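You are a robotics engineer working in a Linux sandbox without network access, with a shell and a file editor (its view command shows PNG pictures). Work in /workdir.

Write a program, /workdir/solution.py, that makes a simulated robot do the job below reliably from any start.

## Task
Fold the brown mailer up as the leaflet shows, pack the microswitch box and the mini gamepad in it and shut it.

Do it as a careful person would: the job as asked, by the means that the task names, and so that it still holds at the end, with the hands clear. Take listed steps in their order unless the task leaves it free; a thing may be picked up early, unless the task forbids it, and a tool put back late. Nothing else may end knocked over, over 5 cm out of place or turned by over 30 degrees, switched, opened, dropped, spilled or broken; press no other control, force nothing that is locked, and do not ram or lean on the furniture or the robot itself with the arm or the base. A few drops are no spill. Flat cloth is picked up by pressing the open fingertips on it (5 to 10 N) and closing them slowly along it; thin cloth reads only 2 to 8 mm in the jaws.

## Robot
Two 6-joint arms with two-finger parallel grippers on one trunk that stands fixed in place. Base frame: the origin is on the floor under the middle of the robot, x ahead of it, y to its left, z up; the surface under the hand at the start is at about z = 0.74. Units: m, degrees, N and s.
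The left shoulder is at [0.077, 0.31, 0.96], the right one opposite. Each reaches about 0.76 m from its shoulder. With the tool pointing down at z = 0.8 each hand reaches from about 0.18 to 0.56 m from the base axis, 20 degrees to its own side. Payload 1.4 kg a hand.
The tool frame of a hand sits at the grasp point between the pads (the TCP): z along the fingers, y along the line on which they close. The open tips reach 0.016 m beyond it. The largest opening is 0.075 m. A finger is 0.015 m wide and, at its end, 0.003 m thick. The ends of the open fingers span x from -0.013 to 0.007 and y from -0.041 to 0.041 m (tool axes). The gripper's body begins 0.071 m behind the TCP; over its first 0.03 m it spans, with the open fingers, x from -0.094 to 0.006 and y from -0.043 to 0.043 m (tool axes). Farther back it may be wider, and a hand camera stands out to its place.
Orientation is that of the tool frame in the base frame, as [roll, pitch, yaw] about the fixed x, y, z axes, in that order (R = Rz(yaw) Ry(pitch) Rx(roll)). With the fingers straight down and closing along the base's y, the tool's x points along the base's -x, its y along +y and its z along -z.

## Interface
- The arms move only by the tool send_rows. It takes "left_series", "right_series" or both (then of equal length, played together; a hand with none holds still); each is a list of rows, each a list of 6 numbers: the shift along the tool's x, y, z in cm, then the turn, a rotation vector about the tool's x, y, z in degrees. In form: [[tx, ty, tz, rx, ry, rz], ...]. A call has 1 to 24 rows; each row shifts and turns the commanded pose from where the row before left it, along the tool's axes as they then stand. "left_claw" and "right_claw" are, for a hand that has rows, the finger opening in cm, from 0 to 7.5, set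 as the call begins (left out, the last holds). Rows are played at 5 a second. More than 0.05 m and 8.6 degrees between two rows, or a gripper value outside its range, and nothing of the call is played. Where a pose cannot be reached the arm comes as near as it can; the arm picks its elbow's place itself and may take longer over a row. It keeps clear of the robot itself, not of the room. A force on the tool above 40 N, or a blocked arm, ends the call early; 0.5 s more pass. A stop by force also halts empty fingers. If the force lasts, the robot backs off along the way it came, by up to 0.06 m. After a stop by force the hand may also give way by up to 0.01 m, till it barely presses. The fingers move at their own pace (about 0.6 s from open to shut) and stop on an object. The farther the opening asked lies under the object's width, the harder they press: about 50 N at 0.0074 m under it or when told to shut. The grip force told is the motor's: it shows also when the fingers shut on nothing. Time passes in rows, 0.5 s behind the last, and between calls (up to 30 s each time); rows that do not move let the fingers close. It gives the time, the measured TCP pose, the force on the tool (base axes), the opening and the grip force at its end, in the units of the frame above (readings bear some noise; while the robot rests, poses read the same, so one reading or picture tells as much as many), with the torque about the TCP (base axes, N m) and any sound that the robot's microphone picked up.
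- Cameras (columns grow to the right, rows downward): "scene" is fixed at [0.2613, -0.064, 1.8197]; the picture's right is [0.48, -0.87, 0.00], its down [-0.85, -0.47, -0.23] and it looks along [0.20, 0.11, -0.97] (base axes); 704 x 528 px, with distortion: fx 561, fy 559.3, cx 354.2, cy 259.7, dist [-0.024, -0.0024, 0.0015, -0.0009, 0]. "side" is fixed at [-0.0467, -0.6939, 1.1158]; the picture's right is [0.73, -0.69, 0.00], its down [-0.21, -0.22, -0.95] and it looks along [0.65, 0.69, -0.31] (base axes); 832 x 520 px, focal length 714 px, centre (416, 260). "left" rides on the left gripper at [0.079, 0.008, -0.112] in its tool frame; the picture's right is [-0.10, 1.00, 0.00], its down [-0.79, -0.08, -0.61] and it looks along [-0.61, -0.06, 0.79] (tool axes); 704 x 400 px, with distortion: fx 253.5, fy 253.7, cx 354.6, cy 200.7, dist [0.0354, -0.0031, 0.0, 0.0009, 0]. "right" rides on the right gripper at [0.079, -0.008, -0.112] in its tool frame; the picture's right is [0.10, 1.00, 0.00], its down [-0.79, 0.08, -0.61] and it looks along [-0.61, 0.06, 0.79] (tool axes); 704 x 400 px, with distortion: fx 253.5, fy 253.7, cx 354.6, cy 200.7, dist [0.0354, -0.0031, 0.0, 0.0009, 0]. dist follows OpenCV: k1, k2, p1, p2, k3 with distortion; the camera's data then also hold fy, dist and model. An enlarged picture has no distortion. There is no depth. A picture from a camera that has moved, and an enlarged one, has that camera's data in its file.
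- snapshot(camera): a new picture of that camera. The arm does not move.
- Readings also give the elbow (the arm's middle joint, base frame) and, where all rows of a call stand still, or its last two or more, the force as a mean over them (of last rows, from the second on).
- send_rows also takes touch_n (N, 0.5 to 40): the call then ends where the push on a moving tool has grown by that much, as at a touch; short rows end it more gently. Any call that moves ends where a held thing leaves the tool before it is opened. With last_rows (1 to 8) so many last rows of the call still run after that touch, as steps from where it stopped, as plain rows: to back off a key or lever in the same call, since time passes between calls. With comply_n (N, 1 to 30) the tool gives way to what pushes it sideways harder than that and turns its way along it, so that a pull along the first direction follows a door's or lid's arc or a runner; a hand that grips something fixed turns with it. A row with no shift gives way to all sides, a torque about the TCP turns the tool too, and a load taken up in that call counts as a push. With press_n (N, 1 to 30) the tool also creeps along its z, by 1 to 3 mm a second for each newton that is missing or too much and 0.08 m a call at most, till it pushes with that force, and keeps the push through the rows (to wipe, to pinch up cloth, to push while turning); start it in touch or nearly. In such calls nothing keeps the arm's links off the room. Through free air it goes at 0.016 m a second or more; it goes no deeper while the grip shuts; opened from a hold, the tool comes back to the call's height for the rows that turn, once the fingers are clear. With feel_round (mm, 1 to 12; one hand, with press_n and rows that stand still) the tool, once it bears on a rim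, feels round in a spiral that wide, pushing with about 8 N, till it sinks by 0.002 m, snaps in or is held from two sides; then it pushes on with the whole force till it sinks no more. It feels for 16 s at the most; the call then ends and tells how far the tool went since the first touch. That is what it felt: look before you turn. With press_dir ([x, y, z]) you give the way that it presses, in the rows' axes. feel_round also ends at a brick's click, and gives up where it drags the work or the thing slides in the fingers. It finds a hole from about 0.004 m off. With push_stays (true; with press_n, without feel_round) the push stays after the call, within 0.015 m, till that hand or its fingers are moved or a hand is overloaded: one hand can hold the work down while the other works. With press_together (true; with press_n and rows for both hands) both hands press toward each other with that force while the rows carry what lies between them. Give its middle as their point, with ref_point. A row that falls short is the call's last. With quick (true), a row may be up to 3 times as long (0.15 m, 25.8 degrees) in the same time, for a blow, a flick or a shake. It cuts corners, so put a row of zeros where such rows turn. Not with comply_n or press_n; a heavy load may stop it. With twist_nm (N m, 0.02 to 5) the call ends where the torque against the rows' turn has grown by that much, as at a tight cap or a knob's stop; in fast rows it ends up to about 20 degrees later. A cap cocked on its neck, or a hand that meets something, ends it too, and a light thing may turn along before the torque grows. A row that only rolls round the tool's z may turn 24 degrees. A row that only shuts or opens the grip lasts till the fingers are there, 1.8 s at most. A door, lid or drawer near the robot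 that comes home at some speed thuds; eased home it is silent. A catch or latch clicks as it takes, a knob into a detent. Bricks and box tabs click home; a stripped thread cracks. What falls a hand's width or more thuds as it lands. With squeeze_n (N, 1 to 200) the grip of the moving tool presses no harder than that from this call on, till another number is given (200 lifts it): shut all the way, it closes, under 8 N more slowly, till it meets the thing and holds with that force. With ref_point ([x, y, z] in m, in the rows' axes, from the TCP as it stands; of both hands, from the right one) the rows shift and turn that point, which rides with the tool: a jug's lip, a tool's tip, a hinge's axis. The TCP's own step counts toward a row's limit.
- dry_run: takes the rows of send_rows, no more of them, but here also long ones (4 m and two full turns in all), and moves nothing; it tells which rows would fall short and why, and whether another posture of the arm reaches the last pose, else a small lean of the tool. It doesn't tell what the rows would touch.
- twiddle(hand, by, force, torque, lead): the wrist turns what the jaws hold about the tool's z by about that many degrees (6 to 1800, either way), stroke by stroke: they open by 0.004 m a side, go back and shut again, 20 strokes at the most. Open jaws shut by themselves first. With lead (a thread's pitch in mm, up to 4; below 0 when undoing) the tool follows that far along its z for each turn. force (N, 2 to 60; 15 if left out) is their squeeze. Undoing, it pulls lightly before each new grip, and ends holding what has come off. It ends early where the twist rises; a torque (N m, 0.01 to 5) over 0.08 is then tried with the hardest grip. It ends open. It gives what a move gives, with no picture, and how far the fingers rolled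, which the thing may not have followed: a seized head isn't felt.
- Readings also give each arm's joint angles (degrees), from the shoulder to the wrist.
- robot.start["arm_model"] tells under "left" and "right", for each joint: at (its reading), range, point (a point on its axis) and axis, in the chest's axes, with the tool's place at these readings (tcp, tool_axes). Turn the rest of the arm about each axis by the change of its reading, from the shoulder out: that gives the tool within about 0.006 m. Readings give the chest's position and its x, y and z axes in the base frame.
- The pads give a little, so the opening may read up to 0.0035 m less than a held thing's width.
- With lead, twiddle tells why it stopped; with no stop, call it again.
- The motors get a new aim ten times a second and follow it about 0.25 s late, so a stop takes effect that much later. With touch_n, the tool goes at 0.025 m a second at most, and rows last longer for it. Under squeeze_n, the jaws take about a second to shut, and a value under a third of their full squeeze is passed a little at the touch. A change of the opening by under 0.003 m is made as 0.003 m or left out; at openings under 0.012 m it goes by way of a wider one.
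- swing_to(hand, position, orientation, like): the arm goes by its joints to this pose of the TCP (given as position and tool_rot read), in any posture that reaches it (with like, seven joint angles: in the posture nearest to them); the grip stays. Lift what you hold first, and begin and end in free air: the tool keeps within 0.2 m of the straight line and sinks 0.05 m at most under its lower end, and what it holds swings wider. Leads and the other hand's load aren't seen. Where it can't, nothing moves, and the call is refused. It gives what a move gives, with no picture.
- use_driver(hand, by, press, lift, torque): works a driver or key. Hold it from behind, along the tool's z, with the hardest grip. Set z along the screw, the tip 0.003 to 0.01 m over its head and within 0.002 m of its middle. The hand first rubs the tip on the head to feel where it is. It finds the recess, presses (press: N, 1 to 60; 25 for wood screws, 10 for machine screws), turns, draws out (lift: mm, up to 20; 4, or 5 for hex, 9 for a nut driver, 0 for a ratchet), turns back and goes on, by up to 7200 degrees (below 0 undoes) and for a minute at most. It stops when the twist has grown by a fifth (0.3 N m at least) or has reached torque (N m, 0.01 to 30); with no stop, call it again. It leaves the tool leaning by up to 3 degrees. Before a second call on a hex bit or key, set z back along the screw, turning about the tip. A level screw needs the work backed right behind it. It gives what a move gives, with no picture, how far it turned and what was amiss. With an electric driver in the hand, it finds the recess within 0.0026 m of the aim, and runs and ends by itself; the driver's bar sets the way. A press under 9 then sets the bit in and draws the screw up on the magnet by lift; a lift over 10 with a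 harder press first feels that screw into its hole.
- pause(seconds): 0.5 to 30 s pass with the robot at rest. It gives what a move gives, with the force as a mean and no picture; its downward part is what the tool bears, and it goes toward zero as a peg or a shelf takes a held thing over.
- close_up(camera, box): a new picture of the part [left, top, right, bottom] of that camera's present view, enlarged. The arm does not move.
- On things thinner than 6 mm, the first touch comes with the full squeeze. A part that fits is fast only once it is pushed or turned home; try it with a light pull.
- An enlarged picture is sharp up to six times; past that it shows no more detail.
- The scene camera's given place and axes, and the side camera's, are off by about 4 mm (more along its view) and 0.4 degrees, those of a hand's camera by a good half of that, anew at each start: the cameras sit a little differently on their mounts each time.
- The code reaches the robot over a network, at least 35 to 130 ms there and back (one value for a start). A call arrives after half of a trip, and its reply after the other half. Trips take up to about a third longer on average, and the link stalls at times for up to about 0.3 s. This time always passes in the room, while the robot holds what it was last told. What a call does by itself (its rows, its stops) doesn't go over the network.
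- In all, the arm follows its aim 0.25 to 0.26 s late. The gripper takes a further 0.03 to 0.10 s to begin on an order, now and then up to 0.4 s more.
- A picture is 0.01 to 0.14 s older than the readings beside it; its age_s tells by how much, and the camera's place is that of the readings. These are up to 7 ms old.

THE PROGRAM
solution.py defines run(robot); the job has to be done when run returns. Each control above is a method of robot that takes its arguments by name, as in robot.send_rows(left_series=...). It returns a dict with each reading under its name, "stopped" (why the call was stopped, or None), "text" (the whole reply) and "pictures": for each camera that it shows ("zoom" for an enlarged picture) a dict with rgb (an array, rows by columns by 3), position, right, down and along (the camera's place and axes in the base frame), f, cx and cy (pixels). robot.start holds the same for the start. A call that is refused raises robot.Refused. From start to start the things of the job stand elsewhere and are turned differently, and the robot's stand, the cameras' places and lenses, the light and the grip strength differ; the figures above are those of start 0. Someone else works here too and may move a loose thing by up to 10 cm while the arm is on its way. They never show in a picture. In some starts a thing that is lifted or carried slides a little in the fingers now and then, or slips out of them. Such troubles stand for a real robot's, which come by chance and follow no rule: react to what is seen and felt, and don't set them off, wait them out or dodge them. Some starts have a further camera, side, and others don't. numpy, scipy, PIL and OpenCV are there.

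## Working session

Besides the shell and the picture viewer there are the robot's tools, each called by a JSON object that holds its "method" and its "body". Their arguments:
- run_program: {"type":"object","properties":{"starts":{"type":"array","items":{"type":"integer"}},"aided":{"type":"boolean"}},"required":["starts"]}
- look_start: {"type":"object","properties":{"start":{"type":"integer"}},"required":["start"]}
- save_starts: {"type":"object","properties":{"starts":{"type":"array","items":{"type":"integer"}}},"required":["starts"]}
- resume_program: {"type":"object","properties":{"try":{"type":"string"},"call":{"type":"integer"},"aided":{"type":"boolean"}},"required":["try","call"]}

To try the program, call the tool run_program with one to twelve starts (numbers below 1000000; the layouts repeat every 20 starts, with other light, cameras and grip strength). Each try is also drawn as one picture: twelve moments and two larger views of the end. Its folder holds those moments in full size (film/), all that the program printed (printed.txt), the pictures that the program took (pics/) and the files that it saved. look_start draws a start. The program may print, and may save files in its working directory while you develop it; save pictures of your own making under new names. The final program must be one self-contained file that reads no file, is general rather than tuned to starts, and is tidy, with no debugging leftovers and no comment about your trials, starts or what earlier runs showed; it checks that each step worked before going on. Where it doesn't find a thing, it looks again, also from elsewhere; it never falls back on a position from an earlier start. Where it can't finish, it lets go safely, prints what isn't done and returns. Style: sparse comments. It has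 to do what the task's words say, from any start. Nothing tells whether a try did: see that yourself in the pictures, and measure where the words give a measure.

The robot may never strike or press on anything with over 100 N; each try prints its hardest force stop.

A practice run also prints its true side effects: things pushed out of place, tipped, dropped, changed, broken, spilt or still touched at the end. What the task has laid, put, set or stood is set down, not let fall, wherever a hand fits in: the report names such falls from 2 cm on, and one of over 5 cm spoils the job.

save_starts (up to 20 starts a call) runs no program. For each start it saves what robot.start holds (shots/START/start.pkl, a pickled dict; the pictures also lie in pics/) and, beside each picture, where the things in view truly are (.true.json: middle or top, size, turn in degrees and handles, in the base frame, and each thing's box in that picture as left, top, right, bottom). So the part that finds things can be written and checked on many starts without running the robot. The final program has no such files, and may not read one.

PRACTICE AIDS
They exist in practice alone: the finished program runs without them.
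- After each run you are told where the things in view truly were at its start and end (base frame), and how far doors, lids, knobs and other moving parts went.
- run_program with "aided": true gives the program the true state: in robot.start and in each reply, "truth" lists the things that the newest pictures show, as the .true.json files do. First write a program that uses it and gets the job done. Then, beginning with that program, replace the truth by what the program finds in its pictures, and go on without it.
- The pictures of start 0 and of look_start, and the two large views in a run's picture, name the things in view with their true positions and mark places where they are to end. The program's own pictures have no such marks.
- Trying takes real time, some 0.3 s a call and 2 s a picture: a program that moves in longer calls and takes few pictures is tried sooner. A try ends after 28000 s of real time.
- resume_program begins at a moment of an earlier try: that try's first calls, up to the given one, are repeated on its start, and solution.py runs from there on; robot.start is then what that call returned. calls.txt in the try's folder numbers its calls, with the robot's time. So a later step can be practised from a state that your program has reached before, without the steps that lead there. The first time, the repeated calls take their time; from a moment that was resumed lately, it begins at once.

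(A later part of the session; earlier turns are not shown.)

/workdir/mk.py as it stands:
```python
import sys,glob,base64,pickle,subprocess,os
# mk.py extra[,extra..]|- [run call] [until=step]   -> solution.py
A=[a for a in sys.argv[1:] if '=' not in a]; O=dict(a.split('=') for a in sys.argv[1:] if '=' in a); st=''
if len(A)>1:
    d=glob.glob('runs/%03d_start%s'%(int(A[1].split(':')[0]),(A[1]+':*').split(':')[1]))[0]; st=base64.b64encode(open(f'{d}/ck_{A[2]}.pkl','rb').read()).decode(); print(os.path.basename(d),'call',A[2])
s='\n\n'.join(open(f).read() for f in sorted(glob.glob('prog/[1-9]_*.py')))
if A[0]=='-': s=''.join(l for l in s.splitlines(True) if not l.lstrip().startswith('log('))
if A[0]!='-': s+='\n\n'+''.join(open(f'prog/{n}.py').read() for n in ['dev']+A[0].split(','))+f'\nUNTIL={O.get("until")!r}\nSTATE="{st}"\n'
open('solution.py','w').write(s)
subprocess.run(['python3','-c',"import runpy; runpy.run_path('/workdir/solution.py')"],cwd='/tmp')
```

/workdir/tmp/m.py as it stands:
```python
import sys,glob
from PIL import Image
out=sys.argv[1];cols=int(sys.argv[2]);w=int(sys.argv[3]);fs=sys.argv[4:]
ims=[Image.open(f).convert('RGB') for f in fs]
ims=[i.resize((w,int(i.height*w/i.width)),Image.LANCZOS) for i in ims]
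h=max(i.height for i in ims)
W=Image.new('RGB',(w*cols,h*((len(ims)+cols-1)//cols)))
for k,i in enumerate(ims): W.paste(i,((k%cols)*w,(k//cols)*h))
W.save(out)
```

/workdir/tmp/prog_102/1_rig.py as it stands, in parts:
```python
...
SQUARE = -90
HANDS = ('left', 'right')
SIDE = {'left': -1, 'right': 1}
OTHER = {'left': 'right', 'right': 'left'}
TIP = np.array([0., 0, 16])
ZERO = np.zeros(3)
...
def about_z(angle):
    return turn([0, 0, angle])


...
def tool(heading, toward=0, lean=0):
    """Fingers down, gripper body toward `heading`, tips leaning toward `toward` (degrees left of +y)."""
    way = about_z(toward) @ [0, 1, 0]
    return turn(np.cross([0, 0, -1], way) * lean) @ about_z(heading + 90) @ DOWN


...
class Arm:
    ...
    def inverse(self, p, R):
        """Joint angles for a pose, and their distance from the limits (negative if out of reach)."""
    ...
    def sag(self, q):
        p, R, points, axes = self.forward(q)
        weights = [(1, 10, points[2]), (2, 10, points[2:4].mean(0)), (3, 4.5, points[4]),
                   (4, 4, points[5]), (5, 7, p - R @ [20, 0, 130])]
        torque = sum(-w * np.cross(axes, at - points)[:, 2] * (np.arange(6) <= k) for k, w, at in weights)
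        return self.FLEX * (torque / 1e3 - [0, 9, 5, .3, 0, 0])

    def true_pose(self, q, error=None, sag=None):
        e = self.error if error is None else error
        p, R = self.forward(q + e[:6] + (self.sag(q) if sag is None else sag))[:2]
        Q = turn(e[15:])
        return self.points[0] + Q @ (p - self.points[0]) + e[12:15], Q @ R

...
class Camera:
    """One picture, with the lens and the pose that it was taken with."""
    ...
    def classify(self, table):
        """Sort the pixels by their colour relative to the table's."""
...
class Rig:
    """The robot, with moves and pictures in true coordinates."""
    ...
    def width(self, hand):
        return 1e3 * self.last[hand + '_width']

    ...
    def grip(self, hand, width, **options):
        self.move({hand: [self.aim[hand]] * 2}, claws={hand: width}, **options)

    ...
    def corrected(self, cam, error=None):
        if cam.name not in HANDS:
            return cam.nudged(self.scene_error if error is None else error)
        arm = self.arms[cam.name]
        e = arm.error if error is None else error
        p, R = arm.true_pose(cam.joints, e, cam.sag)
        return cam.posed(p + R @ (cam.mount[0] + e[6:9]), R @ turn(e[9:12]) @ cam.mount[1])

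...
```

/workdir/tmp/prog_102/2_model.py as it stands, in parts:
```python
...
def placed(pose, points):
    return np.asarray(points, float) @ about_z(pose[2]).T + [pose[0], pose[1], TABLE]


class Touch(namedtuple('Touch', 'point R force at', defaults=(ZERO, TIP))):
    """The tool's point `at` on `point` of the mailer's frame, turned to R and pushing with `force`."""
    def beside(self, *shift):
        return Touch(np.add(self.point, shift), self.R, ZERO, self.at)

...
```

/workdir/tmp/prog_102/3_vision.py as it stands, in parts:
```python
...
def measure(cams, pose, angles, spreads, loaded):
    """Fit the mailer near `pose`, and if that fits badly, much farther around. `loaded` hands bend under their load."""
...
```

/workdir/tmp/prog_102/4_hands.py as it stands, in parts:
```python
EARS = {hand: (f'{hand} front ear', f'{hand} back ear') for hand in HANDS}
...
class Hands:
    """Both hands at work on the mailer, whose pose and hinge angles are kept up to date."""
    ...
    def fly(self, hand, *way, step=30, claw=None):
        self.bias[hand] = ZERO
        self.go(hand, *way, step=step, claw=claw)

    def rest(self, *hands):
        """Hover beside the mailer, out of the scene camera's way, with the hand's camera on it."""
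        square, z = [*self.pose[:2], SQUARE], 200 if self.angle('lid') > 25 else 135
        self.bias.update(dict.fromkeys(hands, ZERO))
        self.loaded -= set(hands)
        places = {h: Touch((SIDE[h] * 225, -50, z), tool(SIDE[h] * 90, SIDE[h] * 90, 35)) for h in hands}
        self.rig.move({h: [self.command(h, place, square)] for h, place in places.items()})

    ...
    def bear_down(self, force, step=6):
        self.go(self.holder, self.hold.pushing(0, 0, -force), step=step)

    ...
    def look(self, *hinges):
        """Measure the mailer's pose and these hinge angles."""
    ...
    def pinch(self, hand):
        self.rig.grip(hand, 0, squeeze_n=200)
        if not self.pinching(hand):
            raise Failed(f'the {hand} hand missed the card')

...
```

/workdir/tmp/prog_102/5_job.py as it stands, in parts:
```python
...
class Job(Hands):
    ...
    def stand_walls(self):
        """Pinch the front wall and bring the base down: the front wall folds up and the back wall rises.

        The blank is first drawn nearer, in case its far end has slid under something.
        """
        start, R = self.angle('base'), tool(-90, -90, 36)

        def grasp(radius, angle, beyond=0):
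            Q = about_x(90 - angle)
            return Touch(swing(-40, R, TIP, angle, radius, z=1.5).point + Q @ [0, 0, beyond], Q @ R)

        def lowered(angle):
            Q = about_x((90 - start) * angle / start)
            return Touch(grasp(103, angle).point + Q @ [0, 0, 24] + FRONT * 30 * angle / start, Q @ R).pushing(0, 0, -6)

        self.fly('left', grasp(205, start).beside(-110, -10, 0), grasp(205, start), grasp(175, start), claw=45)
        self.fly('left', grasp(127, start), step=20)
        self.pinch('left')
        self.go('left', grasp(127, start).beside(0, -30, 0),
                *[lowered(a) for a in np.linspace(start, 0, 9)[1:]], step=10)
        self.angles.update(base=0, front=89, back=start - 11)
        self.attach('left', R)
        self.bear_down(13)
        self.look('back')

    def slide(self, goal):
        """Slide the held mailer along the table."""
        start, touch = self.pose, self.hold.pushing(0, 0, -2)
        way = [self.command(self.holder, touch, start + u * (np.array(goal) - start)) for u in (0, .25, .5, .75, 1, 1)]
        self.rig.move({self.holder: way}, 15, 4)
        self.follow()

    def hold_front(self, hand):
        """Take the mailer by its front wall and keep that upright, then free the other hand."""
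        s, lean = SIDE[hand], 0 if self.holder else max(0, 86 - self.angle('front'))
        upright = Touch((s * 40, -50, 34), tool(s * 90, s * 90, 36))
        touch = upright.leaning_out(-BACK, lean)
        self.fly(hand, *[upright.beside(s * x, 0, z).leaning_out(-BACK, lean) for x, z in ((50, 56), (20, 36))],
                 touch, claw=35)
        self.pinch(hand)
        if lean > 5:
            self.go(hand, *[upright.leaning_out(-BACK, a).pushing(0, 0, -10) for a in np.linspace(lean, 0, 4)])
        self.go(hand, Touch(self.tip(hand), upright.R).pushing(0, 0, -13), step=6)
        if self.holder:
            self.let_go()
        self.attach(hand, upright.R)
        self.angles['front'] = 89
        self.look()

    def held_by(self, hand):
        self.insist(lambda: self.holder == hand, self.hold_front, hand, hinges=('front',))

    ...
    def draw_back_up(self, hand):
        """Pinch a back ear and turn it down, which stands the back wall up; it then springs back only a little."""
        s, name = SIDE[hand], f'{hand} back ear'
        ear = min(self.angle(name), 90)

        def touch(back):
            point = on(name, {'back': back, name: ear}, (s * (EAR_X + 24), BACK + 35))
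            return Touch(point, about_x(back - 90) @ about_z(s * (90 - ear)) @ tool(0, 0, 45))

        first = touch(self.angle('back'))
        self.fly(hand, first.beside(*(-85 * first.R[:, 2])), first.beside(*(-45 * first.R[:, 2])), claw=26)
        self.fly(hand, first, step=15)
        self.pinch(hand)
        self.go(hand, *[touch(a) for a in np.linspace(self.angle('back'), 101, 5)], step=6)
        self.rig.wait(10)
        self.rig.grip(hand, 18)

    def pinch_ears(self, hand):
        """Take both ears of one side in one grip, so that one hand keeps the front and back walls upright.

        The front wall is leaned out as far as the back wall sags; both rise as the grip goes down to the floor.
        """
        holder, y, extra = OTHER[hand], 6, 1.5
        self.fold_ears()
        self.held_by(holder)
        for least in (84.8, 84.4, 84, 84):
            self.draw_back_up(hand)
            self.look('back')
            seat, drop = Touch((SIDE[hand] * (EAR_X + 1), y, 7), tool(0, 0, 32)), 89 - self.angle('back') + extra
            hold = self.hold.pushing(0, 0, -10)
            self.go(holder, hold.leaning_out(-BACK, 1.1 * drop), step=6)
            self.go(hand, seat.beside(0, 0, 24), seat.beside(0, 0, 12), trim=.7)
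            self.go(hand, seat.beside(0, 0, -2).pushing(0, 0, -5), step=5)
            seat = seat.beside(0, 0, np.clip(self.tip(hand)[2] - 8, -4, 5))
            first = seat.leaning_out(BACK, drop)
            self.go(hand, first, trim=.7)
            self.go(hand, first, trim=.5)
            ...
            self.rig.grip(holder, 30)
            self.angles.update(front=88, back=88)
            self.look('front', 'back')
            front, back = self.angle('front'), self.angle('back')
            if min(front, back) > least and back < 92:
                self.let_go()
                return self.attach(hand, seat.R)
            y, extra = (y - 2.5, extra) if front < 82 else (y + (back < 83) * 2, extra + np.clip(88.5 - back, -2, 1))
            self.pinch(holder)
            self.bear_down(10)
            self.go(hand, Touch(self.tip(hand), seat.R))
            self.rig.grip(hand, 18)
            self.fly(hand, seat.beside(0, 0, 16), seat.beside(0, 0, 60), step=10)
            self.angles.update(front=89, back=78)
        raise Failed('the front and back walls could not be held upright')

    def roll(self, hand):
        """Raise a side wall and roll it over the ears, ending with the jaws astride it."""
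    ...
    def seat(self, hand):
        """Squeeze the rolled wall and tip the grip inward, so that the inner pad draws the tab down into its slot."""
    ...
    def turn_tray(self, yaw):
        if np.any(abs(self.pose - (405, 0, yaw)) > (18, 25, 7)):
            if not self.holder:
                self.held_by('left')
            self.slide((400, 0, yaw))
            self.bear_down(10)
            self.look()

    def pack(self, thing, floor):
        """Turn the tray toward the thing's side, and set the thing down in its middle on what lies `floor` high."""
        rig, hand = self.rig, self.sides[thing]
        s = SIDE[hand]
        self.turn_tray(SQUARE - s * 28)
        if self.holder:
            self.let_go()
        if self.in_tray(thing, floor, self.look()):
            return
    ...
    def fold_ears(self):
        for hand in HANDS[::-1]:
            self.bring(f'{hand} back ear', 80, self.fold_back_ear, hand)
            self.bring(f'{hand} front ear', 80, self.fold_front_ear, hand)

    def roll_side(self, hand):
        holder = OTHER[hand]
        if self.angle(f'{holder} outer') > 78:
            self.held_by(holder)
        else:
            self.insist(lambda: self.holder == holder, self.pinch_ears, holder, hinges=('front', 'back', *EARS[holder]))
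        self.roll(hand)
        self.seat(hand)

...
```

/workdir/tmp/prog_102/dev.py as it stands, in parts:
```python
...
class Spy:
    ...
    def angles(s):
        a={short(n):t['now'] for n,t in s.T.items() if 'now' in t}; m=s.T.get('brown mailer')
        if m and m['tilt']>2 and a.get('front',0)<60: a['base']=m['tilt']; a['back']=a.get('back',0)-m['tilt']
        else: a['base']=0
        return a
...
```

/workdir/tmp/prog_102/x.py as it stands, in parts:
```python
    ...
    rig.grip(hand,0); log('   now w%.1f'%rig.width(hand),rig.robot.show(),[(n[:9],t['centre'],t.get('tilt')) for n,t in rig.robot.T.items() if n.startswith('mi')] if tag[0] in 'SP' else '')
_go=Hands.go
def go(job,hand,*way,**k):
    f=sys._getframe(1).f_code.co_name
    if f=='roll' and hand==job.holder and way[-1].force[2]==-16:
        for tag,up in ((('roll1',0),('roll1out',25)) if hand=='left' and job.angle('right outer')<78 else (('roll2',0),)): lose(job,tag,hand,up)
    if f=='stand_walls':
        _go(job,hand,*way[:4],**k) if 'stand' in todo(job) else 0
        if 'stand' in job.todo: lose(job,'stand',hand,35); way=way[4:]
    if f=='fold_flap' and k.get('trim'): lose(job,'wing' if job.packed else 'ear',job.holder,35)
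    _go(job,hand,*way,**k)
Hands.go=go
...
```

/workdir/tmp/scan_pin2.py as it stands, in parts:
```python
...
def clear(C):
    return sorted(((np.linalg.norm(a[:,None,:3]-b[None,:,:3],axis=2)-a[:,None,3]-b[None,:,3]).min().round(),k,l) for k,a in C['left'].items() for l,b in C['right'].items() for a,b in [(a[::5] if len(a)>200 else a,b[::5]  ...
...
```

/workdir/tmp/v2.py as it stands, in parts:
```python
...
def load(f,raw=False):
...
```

View /workdir/tmp/a.png

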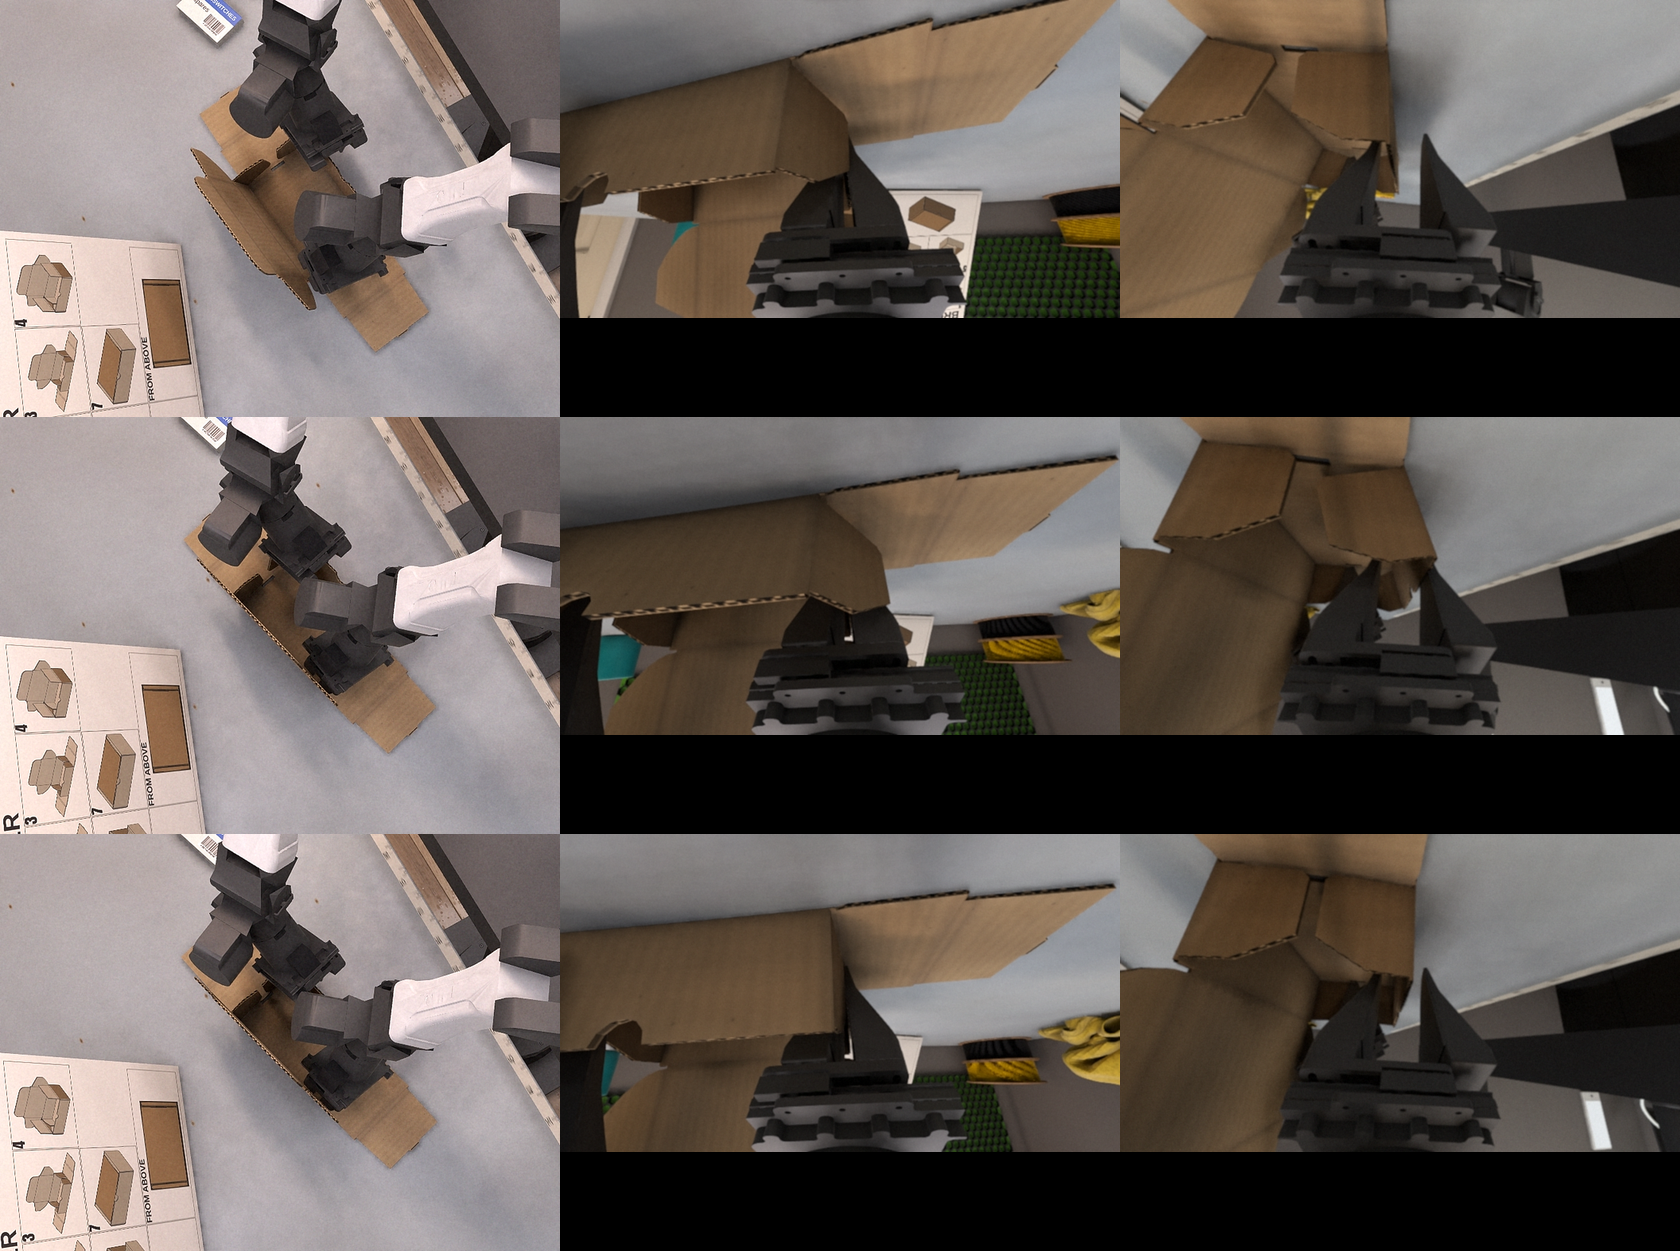

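```bash
cd /workdir; P=runs/103_start210/pics; python3 tmp/m.py tmp/a.png 3 500 $P/258_zoom.png $P/259_left.png $P/260_right.png $P/268_zoom.png $P/269_left.png $P/270_right.png; grep -hE 'see .* (pinch_ears|hold_front|seat) ' runs/100*/log.txt runs/094*/log.txt | awk '{gsub(/[()]/,""); k=$3; n[k]++; if(!(k in a)){a[k]=1e9;b[k]=-1e9;c[k]=1e9;d[k]=-1e9;e[k]=1e9;f[k]=-1e9} if($2<400){if($4<a[k])a[k]=$4; if($4>b[k])b[k]=$4; if($5<c[k])c[k]=$5; if($5>d[k])d[k]=$5; if($6<e[k])e[k]=$6; if($6>f[k])f[k]=$6}} END{for(k in n)print k,n[k],a[k],b[k],c[k],d[k],e[k],f[k]}'; grep -hE 'see .* pinch_ears .*front=' runs/100*/log.txt runs/094*/log.txt | cut -c7-100
```

```text
hold_front 122 394 422 -23 24 -121 -61
pinch_ears 44 414 422 -7 -1 -91 -89
seat 42 401 421 -17 24 -92 -86
255 pinch_ears (419 -4 -91) back=89 front=90 q0.18 e(0 0 0) back/90 front/90
221 pinch_ears (421 -1 -90) back=87 front=88 q0.23 e(0 0 0) back/88 front/87
200 pinch_ears (418 -5 -89) back=86 front=88 q0.22 e(1 0 0) back/86 front/87
232 pinch_ears (420 -2 -91) back=88 front=88 q0.08 e(1 0 0) back/87 front/88
206 pinch_ears (420 -2 -90) back=89 front=90 q0.05 e(1 0 0) back/89 front/89
221 pinch_ears (419 -3 -90) back=88 front=88 q0.09 e(0 0 0) back/89 front/88
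318 pinch_ears (419 -3 -90) back=89 front=89 q0.10 e(1 1 0) back/89 front/88
190 pinch_ears (418 -4 -91) back=87 front=88 q0.12 e(0 0 0) back/88 front/88
210 pinch_ears (418 -3 -90) back=88 front=90 q0.20 e(0 0 0) back/89 front/89
190 pinch_ears (415 -4 -91) back=88 front=90 q0.24 e(-1 -1 0) back/88 front/89
230 pinch_ears (416 -3 -90) back=88 front=89 q0.07 e(-1 -1 0) back/89 front/89
205 pinch_ears (421 -5 -91) back=88 front=89 q0.07 e(1 0 0) back/88 front/88
221 pinch_ears (415 -4 -91) back=89 front=90 q0.03 e(0 0 0) back/89 front/89
203 pinch_ears (421 -4 -90) back=85 front=87 q0.23 e(0 0 0) back/85 front/87
202 pinch_ears (416 -4 -91) back=88 front=89 q0.05 e(0 -1 0) back/88 front/88
201 pinch_ears (418 -1 -90) back=88 front=89 q0.22 e(1 0 0) back/89 front/89
202 pinch_ears (421 -4 -90) back=88 front=89 q0.12 e(1 0 0) back/88 front/88
282 pinch_ears (422 -2 -90) back=88 front=89 q0.25 e(1 1 0) back/89 front/89
252 pinch_ears (416 -5 -91) back=88 front=89 q0.22 e(0 -1 0) back/88 front/89
191 pinch_ears (418 -7 -90) back=88 front=89 q0.11 e(0 0 0) back/88 front/89
212 pinch_ears (422 -3 -90) back=88 front=90 q0.05 e(0 0 0) back/88 front/89
195 pinch_ears (417 -3 -90) back=88 front=89 q0.15 e(1 0 0) back/88 front/89
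```

View /workdir/tmp/a.png

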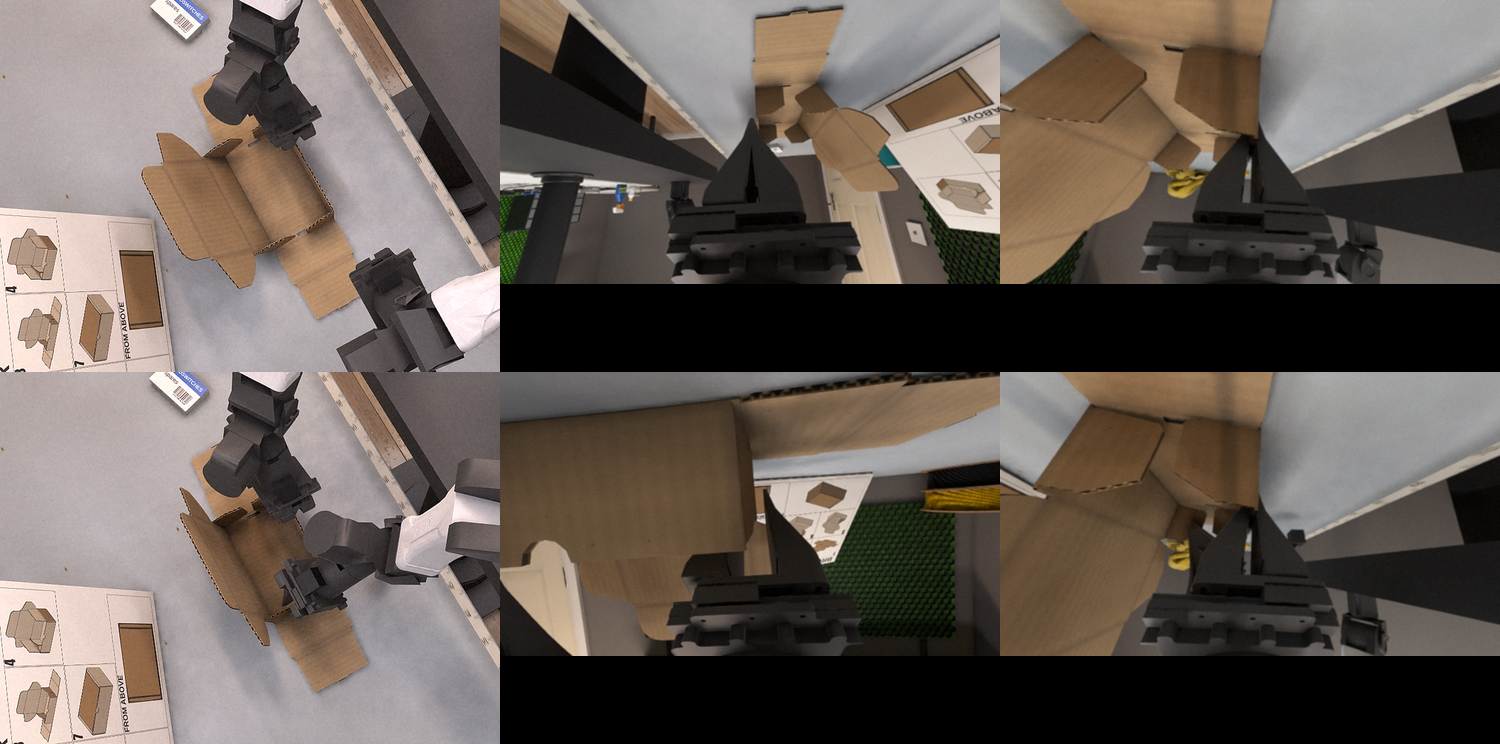

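```bash
cd /workdir; python3 - <<'E'
def sub(f,a,b,n=1):
    f='prog/'+f; s=open(f).read(); assert s.count(a)==n,(f,a,s.count(a)); open(f,'w').write(s.replace(a,b))
sub('5_job.py','''    def hold_front(self, hand):''','''    def place_at(self, x, yaw):
        """Bring the mailer before the robot and turn it to `yaw`, unless it is about there."""
        if np.any(abs(self.pose - (x, 0, yaw)) > (18, 25, 6)):
            if not self.holder:
                self.held_by('left')
            self.slide((x, 0, yaw))
            self.bear_down(12)
            self.look()

    def hold_front(self, hand):''')
E
grep -n "turn_tray\|slide(" prog/5_job.py; cat > tmp/rr.py <<'E'
import sys,os,pickle
os.chdir('/tmp'); import glob
src='\n\n'.join(open(f).read() for f in sorted(glob.glob('/workdir/prog/[1-9]_*.py'))); log=lambda *a:None
exec(src)
st=pickle.load(open('/workdir/shots/7/start.pkl','rb'))
class R: start=st
job=Job(R); M=[]
def move(s,ways,*a,**k):
    for h,w in ways.items(): M.extend(c.margin for c in w); s.aim[h]=w[-1]
Rig.move=move; Rig.pose=lambda s,h:s.aim[h][:2]; Hands.look=lambda s,*a:0; Hands.follow=lambda s:0; Rig.grip=lambda *a,**k:0
for hand in HANDS:
  print(hand)
  for x in (400,410,420,430,440,450):
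    row=[]
    for y,yaw in [(0,-102),(0,-96),(0,-90),(0,-84),(0,-78),(-25,-96),(-25,-84),(25,-96),(25,-84)]:
        job.pose=np.array([x,y,yaw],float); job.holder=OTHER[hand]; job.hold=Touch((-SIDE[hand]*40,-50,34),tool(-SIDE[hand]*90,-SIDE[hand]*90,36)) if hand=='left' else Touch((-85,6,7),tool(0,0,32)); M.clear()
        job.roll(hand); row.append(min(M))
    print(x,np.round(row))
E
python3 tmp/rr.py
```

```text
187:    def slide(self, goal):
199:            self.slide((x, 0, yaw))
496:    def turn_tray(self, yaw):
500:            self.slide((400, 0, yaw))
508:        self.turn_tray(SQUARE - s * 28)
561:        self.turn_tray(SQUARE)
724:        self.slide((420, 0, SQUARE))
754:        self.turn_tray(SQUARE)
left
400 [14. 27. 35. 30. 24. 32. 32. 22. 29.]
410 [12. 25. 36. 32. 26. 31. 34. 20. 31.]
420 [10. 24. 36. 35. 29. 29. 36. 19. 33.]
430 [ 8. 22. 35. 36. 31. 27. 36. 17. 36.]
440 [ 5. 20. 34. 36. 33. 26. 36. 15. 36.]
450 [ 1. 18. 33. 36. 36. 24. 36. 13. 36.]
right
400 [24. 30. 35. 27. 14. 29. 22. 32. 32.]
410 [26. 32. 36. 25. 12. 31. 20. 34. 31.]
420 [29. 34. 36. 24. 10. 33. 19. 36. 29.]
430 [31. 36. 35. 22.  8. 36. 17. 36. 27.]
440 [33. 36. 34. 20.  5. 36. 15. 36. 26.]
450 [36. 36. 33. 18.  1. 36. 13. 36. 24.]
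```

```bash
cd /workdir; python3 - <<'E'
def sub(f,a,b,n=1):
    f='prog/'+f; s=open(f).read(); assert s.count(a)==n,(f,a,s.count(a)); open(f,'w').write(s.replace(a,b))
s=open('prog/5_job.py').read(); a=s.index('    def turn_tray'); b=s.index('    def pack(')
open('prog/5_job.py','w').write(s[:a]+s[b:])
sub('5_job.py','self.turn_tray(','self.place_at(400, ',3)
sub('5_job.py','(x, 0, yaw)) > (18, 25, 6)','(x + 5, 0, yaw)) > (18, 25, 6)')
sub('5_job.py','self.bear_down(12)','self.bear_down(13)')
sub('5_job.py','''            self.draw_back_up(hand)
''','''            self.place_at(420, SQUARE)
            self.draw_back_up(hand)
''')
sub('5_job.py','''            self.pinch(holder)
            self.bear_down(10)
''','''            self.pinch(holder)
            self.bear_down(13)
''')
sub('5_job.py','''        self.roll(hand)
''','''        self.place_at(420, SQUARE)
        self.roll(hand)
''')
E
python3 mk.py aided until=roll_sides; timeout 500 python3 tmp/dry.py | grep -vE 'finger-|arms |cam table|j5-tuck|body-' | cut -c1-160
```

```text
carry_out:1783/lower_lid:1587 r motor chest 2
```

{"method": "run_program", "body": {"starts": [210], "aided": true}}

```text
start 210: the program ran to its end; ended at 508 s after 357 calls; force stops 0; side effects: none; picture: runs/104_start210/film.png
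truly, at the start (base frame, m): brown mailer middle [0.365, 0.142, 0.741], turned -127.0 degrees; microswitch box middle [0.419, -0.221, 0.748], turned 107.0 degrees; brown mailer inside top [0.369, 0.139, 0.743], turned -127.0 degrees; mini gamepad middle [0.394, 0.476, 0.748], turned 165.0 degrees; brown mailer right inner wall middle [0.256, -0.005, 0.741], turned to -0.0 degrees (shut 90.0, open 0.0); brown mailer right wall top middle [0.275, 0.021, 0.741], turned to -0.0 degrees (shut 90.0, open 0.0); brown mailer right outer wall middle [0.294, 0.047, 0.741], turned to -0.0 degrees (shut 90.0, open 0.0); brown mailer right back ear middle [0.364, 0.008, 0.741], turned to 0.0 degrees (shut 90.0, open 0.0); brown mailer right front ear middle [0.237, 0.103, 0.741], turned to -0.0 degrees (shut 90.0, open 0.0); brown mailer right lid wing middle [0.435, -0.034, 0.741], turned to 0.0 degrees (shut 90.0, open 0.0); brown mailer back wall middle [0.43, 0.093, 0.741], turned to -0.0 degrees (shut 90.0, open 0.0); brown mailer front wall middle [0.301, 0.19, 0.741], turned to 0.0 degrees (shut 90.0, open 0.0); brown mailer lid middle [0.494, 0.045, 0.741], turned to -0.0 degrees (shut 90.0, open 0.0); brown mailer tuck flap middle [0.554, 0.0, 0.741], turned to -0.0 degrees (shut 90.0, open 0.0); brown mailer left back ear middle [0.493, 0.18, 0.741], turned to 0.0 degrees (shut 90.0, open 0.0); brown mailer left outer wall middle [0.436, 0.236, 0.741], turned to -0.0 degrees (shut 90.0, open 0.0)
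truly, at the end (base frame, m): brown mailer middle [0.408, -0.005, 0.741], turned -93.0 degrees; microswitch box middle [0.414, -0.33, 0.748], turned 108.0 degrees; brown mailer inside top [0.412, -0.005, 0.743], turned -93.0 degrees; mini gamepad middle [0.394, 0.476, 0.748], turned 165.0 degrees; brown mailer right lid wing middle [0.456, -0.106, 0.851], turned to 0.1 degrees (shut 90.0, open 0.0); brown mailer left lid wing middle [0.467, 0.09, 0.851], turned to -0.1 degrees (shut 90.0, open 0.0); brown mailer left wall top middle [0.413, 0.08, 0.8], turned to 91.3 degrees (shut 90.0, open 0.0); brown mailer right wall top middle [0.404, -0.09, 0.8], turned to 90.9 degrees (shut 90.0, open 0.0); brown mailer left front ear middle [0.384, 0.082, 0.77], turned to 89.4 degrees (shut 90.0, open 0.0); brown mailer left outer wall middle [0.413, 0.083, 0.771], turned to 89.5 degrees (shut 90.0, open 0.0); brown mailer right outer wall middle [0.403, -0.093, 0.771], turned to 89.5 degrees (shut 90.0, open 0.0); brown mailer right front ear middle [0.375, -0.088, 0.77], turned to 89.4 degrees (shut 90.0, open 0.0); brown mailer left inner wall middle [0.413, 0.076, 0.772], turned to 88.0 degrees (shut 90.0, open 0.0); brown mailer right inner wall middle [0.404, -0.086, 0.772], turned to 88.4 degrees (shut 90.0, open 0.0); brown mailer right back ear middle [0.433, -0.092, 0.77], turned to 89.4 degrees (shut 90.0, open 0.0); brown mailer left back ear middle [0.442, 0.078, 0.77], turned to 89.4 degrees (shut 90.0, open 0.0)
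truly, parts that move: brown mailer right inner wall turns from 90 (shut) to 0 (open) degrees: -0 at the start, -0 to 110.2 on the way, 88.4 at the end; brown mailer right wall top turns from 90 (shut) to 0 (open) degrees: -0 at the start, -0 to 99.2 on the way, 90.9 at the end; brown mailer right outer wall turns from 90 (shut) to 0 (open) degrees: -0 at the start, -0 to 90.4 on the way, 89.5 at the end; brown mailer right back ear turns from 90 (shut) to 0 (open) degrees: 0 at the start, -4.1 to 169.1 on the way, 89.4 at the end; brown mailer right front ear turns from 90 (shut) to 0 (open) degrees: -0 at the start, -0 to 168.8 on the way, 89.4 at the end; brown mailer right lid wing turns from 90 (shut) to 0 (open) degrees: 0 at the start, 0 to 0.1 on the way, 0.1 at the end; brown mailer back wall turns from 90 (shut) to 0 (open) degrees: -0 at the start, -0 to 137.8 on the way, 89.5 at the end; brown mailer front wall turns from 90 (shut) to 0 (open) degrees: 0 at the start, -1.8 to 91.1 on the way, 90.1 at the end
```

```bash
cd /workdir; L=runs/104_start210/log.txt; awk '/crease_back/{f=1} f' $L | cut -c1-150 | sed -n '1,100p' | grep -vE '^  fold_flap' | head -70; grep -hE 'see .* (fold_flap|pinch_ears|raise_walls|stand_walls).*back=' runs/100*/log.txt runs/094*/log.txt | sed -E 's/.*see [0-9]+ ([a-z_]+) .*back\/([0-9]+).*/\1 \2/' | awk '{if($1=="stand_walls")printf "\n"; printf "%s%s ",substr($1,1,1),$2}'
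```

```text
  crease_back l(-150 170 130)e(0 -1 -1)F(1 7 1)w0 
  press l(-40 243 12)e(1 1 -4)F(1 1 0)w0 
  press l(-40 243 4)e(1 2 -7)F(5 12 -9)w0 
  press l(-41 241 11)e(-1 -1 -1)F(-1 -3 -11)w0 
  crease_back r(65 -110 119)e(-2 1 0)F(-5 1 -1)w0 
  crease_back r(45 23 160)e(-1 -5 0)F(1 4 1)w0 back=-7 base=80 front=3 lid=7
  crease_back r(45 110 65)e(0 -17 -11)F(0 3 -3)w0 back=-3 base=137 lid=2
  crease_back r(45 122 53)e(-1 -19 -14)F(-1 5 -6)w0 back=-12 base=149 front=-2 lid=12 RBE=-3
  crease_back r(105 -37 156)e(2 -2 -2)F(2 -2 0)w0 back=0 base=80 lid=0
  crease_back l(-241 21 181)e(0 -2 0)F(0 -8 -2)w0 RBE=0
  see 169 crease_back (351 0 -89) base=80 q0.31 e(1 1 0) base/80
== 169 crease_back t216  |350 0 -89
  stand_walls l(-40 20 174)e(-1 0 -3)F(-2 -2 -2)w45 
  stand_walls l(-40 29 126)e(0 0 -3)F(0 2 -2)w45 
  stand_walls l(-40 -52 26)e(2 11 -4)F(4 3 -13)w2 back=70 base=0 front=91 |339 5 -91
  stand_walls l(-42 -63 29)e(0 1 -1)F(-3 -2 -11)w2 
  see 177 stand_walls (338 4 -91) back=70 q0.25 e(-1 -1 0) back/70
== 177 stand_walls t229 
  raise_walls l(-36 -51 30)e(0 0 0)F(-2 -2 -14)w2 front=89 |416 0 -90
  see 182 raise_walls (416 -1 -91) back=70 q0.25 e(0 -1 0) back/70
== 182 RAISE_WALLS t236 
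  see 193 fold_flap (416 -1 -91) back=61 RBE=86 q0.27 e(0 0 0) back/61 RBE/86
== 193 fold_back_ear t257 
  see 204 fold_flap (416 -1 -91) back=61 RFE=86 q0.29 e(-1 -1 0) back/61 RFE/86
== 204 fold_front_ear t270 
  hold_front r(40 -50 34)e(-1 3 -2)F(-2 4 -1)w35 
  hold_front r(42 -52 34)e(1 -2 -1)F(0 -2 -13)w3 
  let_go l(-37 -50 30)e(1 1 1)F(2 3 0)w2 
  let_go l(-147 -70 115)e(-2 0 0)F(-2 -2 0)w30 
  see 214 hold_front (416 0 -91) back=61 q0.27 e(0 1 0) back/62
== 214 hold_front t284 
  see 225 fold_flap (416 -1 -91) back=61 LBE=88 q0.28 e(0 0 0) back/61 LBE/89
== 225 fold_back_ear t304 
  see 236 fold_flap (416 0 -91) back=61 LFE=86 q0.30 e(-1 0 0) back/61 LFE/88
== 236 fold_front_ear t318 
== 236 FOLD_EARS t318 
  draw_back_up l(-87 35 87)e(-1 1 -6)F(0 1 -2)w26 
  draw_back_up l(-86 47 44)e(0 5 -3)F(1 2 -2)w26 
  draw_back_up l(-86 21 31)e(2 0 -7)F(1 1 -7)w2 back=93 front=91
  see 245 pinch_ears (416 -1 -91) back=80 q0.26 e(-1 1 0) back/80
  pinch_ears r(42 -57 34)e(0 0 0)F(1 -2 -11)w3 back=80 front=78
  pinch_ears l(-86 6 19)e(1 0 -4)F(0 1 -1)w18 
  pinch_ears l(-86 6 5)e(4 7 -5)F(-2 0 -10)w18 
  pinch_ears l(-86 8 18)e(0 1 -2)F(1 3 0)w18 
  pinch_ears l(-86 8 18)e(0 0 0)F(1 2 -1)w18 
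  pinch_ears l(-86 8 18)e(0 0 0)F(0 1 -1)w18 
  pinch_ears l(-86 6 9)e(0 -3 -2)F(-1 -4 -14)w2 r(42 -49 35)e(1 0 1)F(-3 3 -11)w3 back=90 front=89 LFE=90
  pinch_ears r(42 -50 35)e(0 0 1)F(1 0 0)w3 
  see 258 pinch_ears (416 -2 -91) back=89 front=89 q0.25 e(0 0 0) back/90 front/89
  let_go r(43 -51 35)e(0 0 0)F(1 0 1)w30 
  let_go r(153 -71 120)e(0 1 2)F(1 -2 1)w30 
== 262 pinch_ears t363 
  roll r(235 -30 15)e(-1 2 -2)F(3 2 -3)w0 
  roll l(-85 8 53)e(0 0 4)F(1 0 3)w2 
  roll r(197 -30 15)e(-1 2 2)F(-1 -2 2)w0 
  roll r(206 -6 43)e(-2 2 -2)F(-1 -1 4)w0 RI=3 RO=6 RT=4 |416 3 -91
  roll l(-85 8 11)e(0 0 -1)F(1 0 -15)w2 RI=7 RO=12 RT=8 |409 7 -90
  roll r(144 -21 95)e(4 4 -2)F(-2 -6 3)w0 RO=56
  see 271 roll (408 7 -90) back=89 RO=56 q0.29 e(-1 0 0) back/90 RO/56
  roll r(127 -39 117)e(4 -1 -4)F(0 -3 4)w0 RI=4 RO=73 RT=5
  roll r(61 -17 94)e(-3 4 3)F(-3 1 -2)w44 RBE=90 RFE=90 RI=13 RO=90 RT=28
  roll r(44 -17 67)e(-7 4 7)F(-1 0 -2)w45 RI=11 RO=88 RT=85
  roll r(47 -17 45)e(-13 3 6)F(0 0 -2)w45 RI=46 RT=89
  roll r(68 -12 22)e(1 4 -2)F(0 0 -3)w45 RI=39 RT=98
  roll r(75 -12 22)e(-2 2 0)F(1 1 0)w29 RI=55 RO=90
  seat r(75 -7 30)e(-1 8 3)F(1 -1 0)w29 RI=57
  seat r(85 -7 30)e(-2 5 2)F(1 1 -3)w9 RI=110 RT=70
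  seat r(87 -12 28)e(4 -1 0)F(2 -3 -12)w9 RI=106 RT=74
  seat r(83 -11 28)e(1 1 1)F(-5 2 -14)w10 RI=102 RT=78
   >> heard: click

s71 r71 f62 f62 f62 f62 p81 p90 
s70 r71 f62 f62 f61 f61 p80 p88 
s70 r71 f62 f62 f62 f62 p81 p86 
s70 r71 f63 f63 f62 f62 p81 p87 
s70 r71 f62 f62 f62 f62 p80 p89 
s70 r70 f62 f62 f61 f61 p80 p89 
s70 r70 f61 f61 f62 f62 p80 p89 
s71 r71 f62 f62 f63 f63 p81 p88 
s71 r71 f62 f62 f62 f62 p81 p89 
s70 r71 f62 f62 f62 f62 p81 p88 
s70 r71 f62 f62 f62 f62 p81 p89 
s71 r71 f62 f62 f62 f62 p81 p88 
s71 r71 f63 f63 f63 f63 p81 p89 
s71 r71 f62 f62 f62 f62 p81 p85 
s71 r71 f62 f62 f63 f63 p81 p88 
s70 r70 f62 f62 f62 f62 p80 p89 
s71 r71 f62 f62 f62 f62 p81 p88 
s70 r71 f61 f61 f62 f62 p80 p89 
s71 r71 f62 f62 f62 f62 p81 p88 
s71 r71 f62 f62 f62 f62 p81 p88 
s71 r71 f62 f62 f63 f63 p81 p88 
s71 r71 f62 f62 f62 f62 p81 p88 
```

```bash
cd /workdir; cat > tmp/replay.py <<'E'
import sys,os,pickle,glob,json
os.chdir('/tmp')
src='\n\n'.join(open(f).read() for f in sorted(glob.glob('/workdir/prog/[1-9]_*.py'))); log=lambda *a:None
exec(src); np.set_printoptions(precision=1,suppress=True,linewidth=200)
from PIL import Image
A='/workdir/runs/104_start210/'; P='/workdir/runs/103_start210/pics/'
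ck=pickle.load(open(A+'ck_236.pkl','rb')); L=pickle.load(open(A+'look_245.pkl','rb'))
st=pickle.load(open('/workdir/shots/10/start.pkl','rb'))
class R: start=st
rig=Rig(R); rig.scene_error=ck['scene_error']
for h in HANDS: rig.arms[h].error=ck['err'][h]
ref={c['name']:c for c in L['cams']}
def cams(n):
    out=[]
    for k,(name,f) in enumerate((('scene','zoom'),('left','left'),('right','right'))):
        J=json.load(open(P+f'{n+k}_{f}.json')); J['rgb']=np.array(Image.open(P+f'{n+k}_{f}.png').convert('RGB')); c=Camera(name,J)
        if name in HANDS:
            c.mount=ref[name]['mount']; Rt=c.axes@c.mount[1].T; u,_,v=np.linalg.svd(Rt); Rt=u@v; p=c.position-Rt@c.mount[0]
            c.joints=rig.arms[name].inverse(p,Rt)[0]; c.sag=rig.arms[name].sag(c.joints)
        c.classify(ck['white'][name]); out.append(rig.corrected(c))
    return out
if __name__=='__main__':
  pose=np.array([416,0,-91.]); E={f'{h} {w} ear':87 for h in HANDS for w in('front','back')}
  for n,ang,sp,ld in ((234,dict(front=89,back=62),dict(back=3),{'right'}),(246,dict(front=89,back=62),dict(back=3),{'right'}),(258,dict(front=89,back=62),{'back':3,'left front ear':18},{'right'}),(268,dict(front=89,back=62),dict(back=18),{'right'}),
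     (282,dict(front=88,back=88),dict(back=18,front=18),{'right','left'}),(297,dict(front=89,back=78),dict(back=18),{'right'}),(310,dict(front=88,back=88),dict(back=18,front=18),{'right','left'}),(326,dict(front=89,back=78),dict(back=18),{'right'}),(339,dict(front=88,back=88),dict(back=18,front=18),{'right','left'})):
    C=cams(n); q,pose,a=measure(C,pose,{**E,**ang},sp,ld)
    tips=[]
    for c in C[1:]:
        p,Rr=rig.arms[c.name].true_pose(c.joints); tips.append((p+Rr@TIP-placed(pose,ZERO))@about_z(pose[2]))
    print(n,'q%.2f'%q,pose,{k:round(a[k]) for k in sp},*tips)
E
python3 tmp/replay.py; grep -hE '^  pinch_ears l\(-86 6 5\)' runs/100*/log.txt runs/094*/log.txt | cut -c14-70 | tr '\n' ';'
```

```text
234 q0.24 [416.8  -0.5 -90.6] {'back': 61} [-222.   -50.4  134.3] [ 46.2 -52.7  29.5]
246 q0.28 [416.7  -1.3 -90.6] {'back': 60} [-224.5  -48.1  132.6] [ 45.5 -52.7  29.4]
258 q0.30 [417.4  -1.4 -91. ] {'back': 60, 'left front ear': 84} [-222.4  -53.   131.2] [ 45.9 -52.9  29.4]
268 q0.25 [417.4  -1.6 -91.5] {'back': 80} [-87.2  25.   40. ] [ 46.3 -52.5  29.6]
282 q0.25 [429.4  -3.2 -83.2] {'back': 78, 'front': 83} [-95.1  11.3  14.6] [ 38.7 -62.6  33.8]
297 q0.24 [432.3  -2.6 -80.8] {'back': 80} [-88.3  23.9  36. ] [ 39.3 -55.2  33.2]
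310 q0.27 [436.8   0.5 -76. ] {'back': 90, 'front': 71} [-90.7   5.    7.3] [ 38.  -55.5  34.6]
326 q0.23 [436.4   0.7 -76.1] {'back': 80} [-87.8  29.9  38.5] [ 38.8 -52.2  33.9]
339 q0.26 [435.8   0.5 -75.9] {'back': 90, 'front': 70} [-87.1   3.2   7.2] [ 38.8 -56.2  34.5]
l(-86 6 5)e(3 7 -4)F(1 2 -11)w18 ;l(-86 6 5)e(4 5 -2)F(2 3 -11)w18 ;l(-86 6 5)e(4 7 -1)F(2 4 -11)w18 ;l(-86 6 5)e(-3 -6 -2)F(-1 -4 -17)w2 r(39 -51 35)e(1 0 0)F;l(-86 6 5)e(5 9 -1)F(2 4 -10)w18 ;l(-86 6 5)e(2 -4 -2)F(-1 -6 -15)w2 r(40 -49 35)e(1 0 0)F(;l(-86 6 5)e(4 6 -2)F(4 7 -10)w18 ;l(-86 6 5)e(1 7 -5)F(-1 0 -9)w18 ;l(-86 6 5)e(3 6 -3)F(0 1 -11)w18 ;l(-86 6 5)e(4 9 0)F(2 2 -9)w18 ;l(-86 6 5)e(5 8 -1)F(1 3 -8)w18 ;l(-86 6 5)e(-3 -3 -2)F(-1 -1 -15)w2 r(42 -50 34)e(0 0 0)F;l(-86 6 5)e(5 8 -1)F(1 3 -10)w18 ;l(-86 6 5)e(-1 -4 -2)F(-1 -1 -15)w2 r(39 -51 37)e(1 0 1)F;l(-86 6 5)e(4 8 -3)F(2 3 -13)w18 ;l(-86 6 5)e(4 7 -2)F(2 3 -10)w18 ;l(-86 6 5)e(5 8 -2)F(0 0 -9)w18 ;l(-86 6 5)e(5 9 0)F(4 8 -11)w18 ;l(-86 6 5)e(4 6 -3)F(0 1 -9)w18 ;l(-86 6 5)e(5 9 -1)F(-2 1 -13)w18 ;l(-86 6 5)e(-3 -6 -2)F(-3 -2 -16)w2 r(41 -48 35)e(0 0 1)F;l(-86 6 5)e(3 6 -3)F(0 1 -9)w18 ;l(-86 6 5)e(3 6 -4)F(1 2 -12)w18 ;l(-86 6 5)e(2 7 -4)F(2 1 -10)w18 ;l(-86 6 5)e(2 7 -1)F(0 2 -12)w18 ;l(-86 6 5)e(0 -3 -1)F(0 -2 -14)w2 r(41 -49 35)e(1 0 0)F(-;l(-86 6 5)e(5 5 -1)F(1 1 -8)w18 ;l(-86 6 5)e(0 -5 -2)F(1 1 -16)w2 r(40 -50 37)e(1 0 1)F(-2;l(-86 6 5)e(3 8 -2)F(0 1 -10)w18 ;
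```

```bash
cd /workdir; python3 - <<'E'
def sub(f,a,b,n=1):
    f='prog/'+f; s=open(f).read(); assert s.count(a)==n,(f,a,s.count(a)); open(f,'w').write(s.replace(a,b))
sub('5_job.py','''        self.fold_ears()
        self.held_by(holder)
        for least in (84.8, 84.4, 84, 84):
''','''        for least in (84.8, 84.4, 84, 84):
            self.fold_ears()
            self.held_by(holder)
''')
sub('5_job.py','self.rig.grip(hand, 18)','self.rig.grip(hand, 25)',2)
sub('5_job.py','''            self.fly(hand, seat.beside(0, 0, 16), seat.beside(0, 0, 60), step=10)
            self.angles.update(front=89, back=78)
''','''            self.fly(hand, seat.beside(0, 0, 16), seat.beside(0, -5, 60), seat.beside(SIDE[hand] * 110, -20, 85), step=12)
            self.rest(hand)
            self.angles.update(front=89, back=78)
            self.look('back', *EARS[hand])
'''.replace("seat.beside(0, 0, 16), seat.beside(0, -5, 60), seat.beside(SIDE[hand] * 110, -20, 85), step=12)","*[seat.beside(*at) for at in ((0, 0, 16), (0, -5, 60), (SIDE[hand] * 110, -20, 85))], step=12)"))
open('prog/y.py','w').write('''_go=Hands.go
def go(job,hand,*way,**k):
    f=sys._getframe(1)
    if f.f_code.co_name=='pinch_ears' and hand=='left' and f.f_locals['least']>84.6 and not hasattr(job,'did'):
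        if len(way)==2: log('INJECT'); _go(job,hand,way[0].beside(16,0,30))
        if job.rig.width('left')>10: way=[w._replace(point=w.point+[16,0,0]) for w in way]
    if f.f_code.co_name=='pinch_ears' and f.f_locals['least']<84.6: job.did=1
    _go(job,hand,*way,**k)
Hands.go=go
''')
E
awk 'length>120 && !/^ *log\(/{print FILENAME":"FNR": "$0}' prog/[1-9]_*.py
python3 mk.py aided,y 104 236 until=roll_sides
```

```text
prog/5_job.py:319:             self.fly(hand, *[seat.beside(*at) for at in ((0, 0, 16), (0, -5, 60), (SIDE[hand] * 110, -20, 85))], step=12)
104_start210 call 236
```

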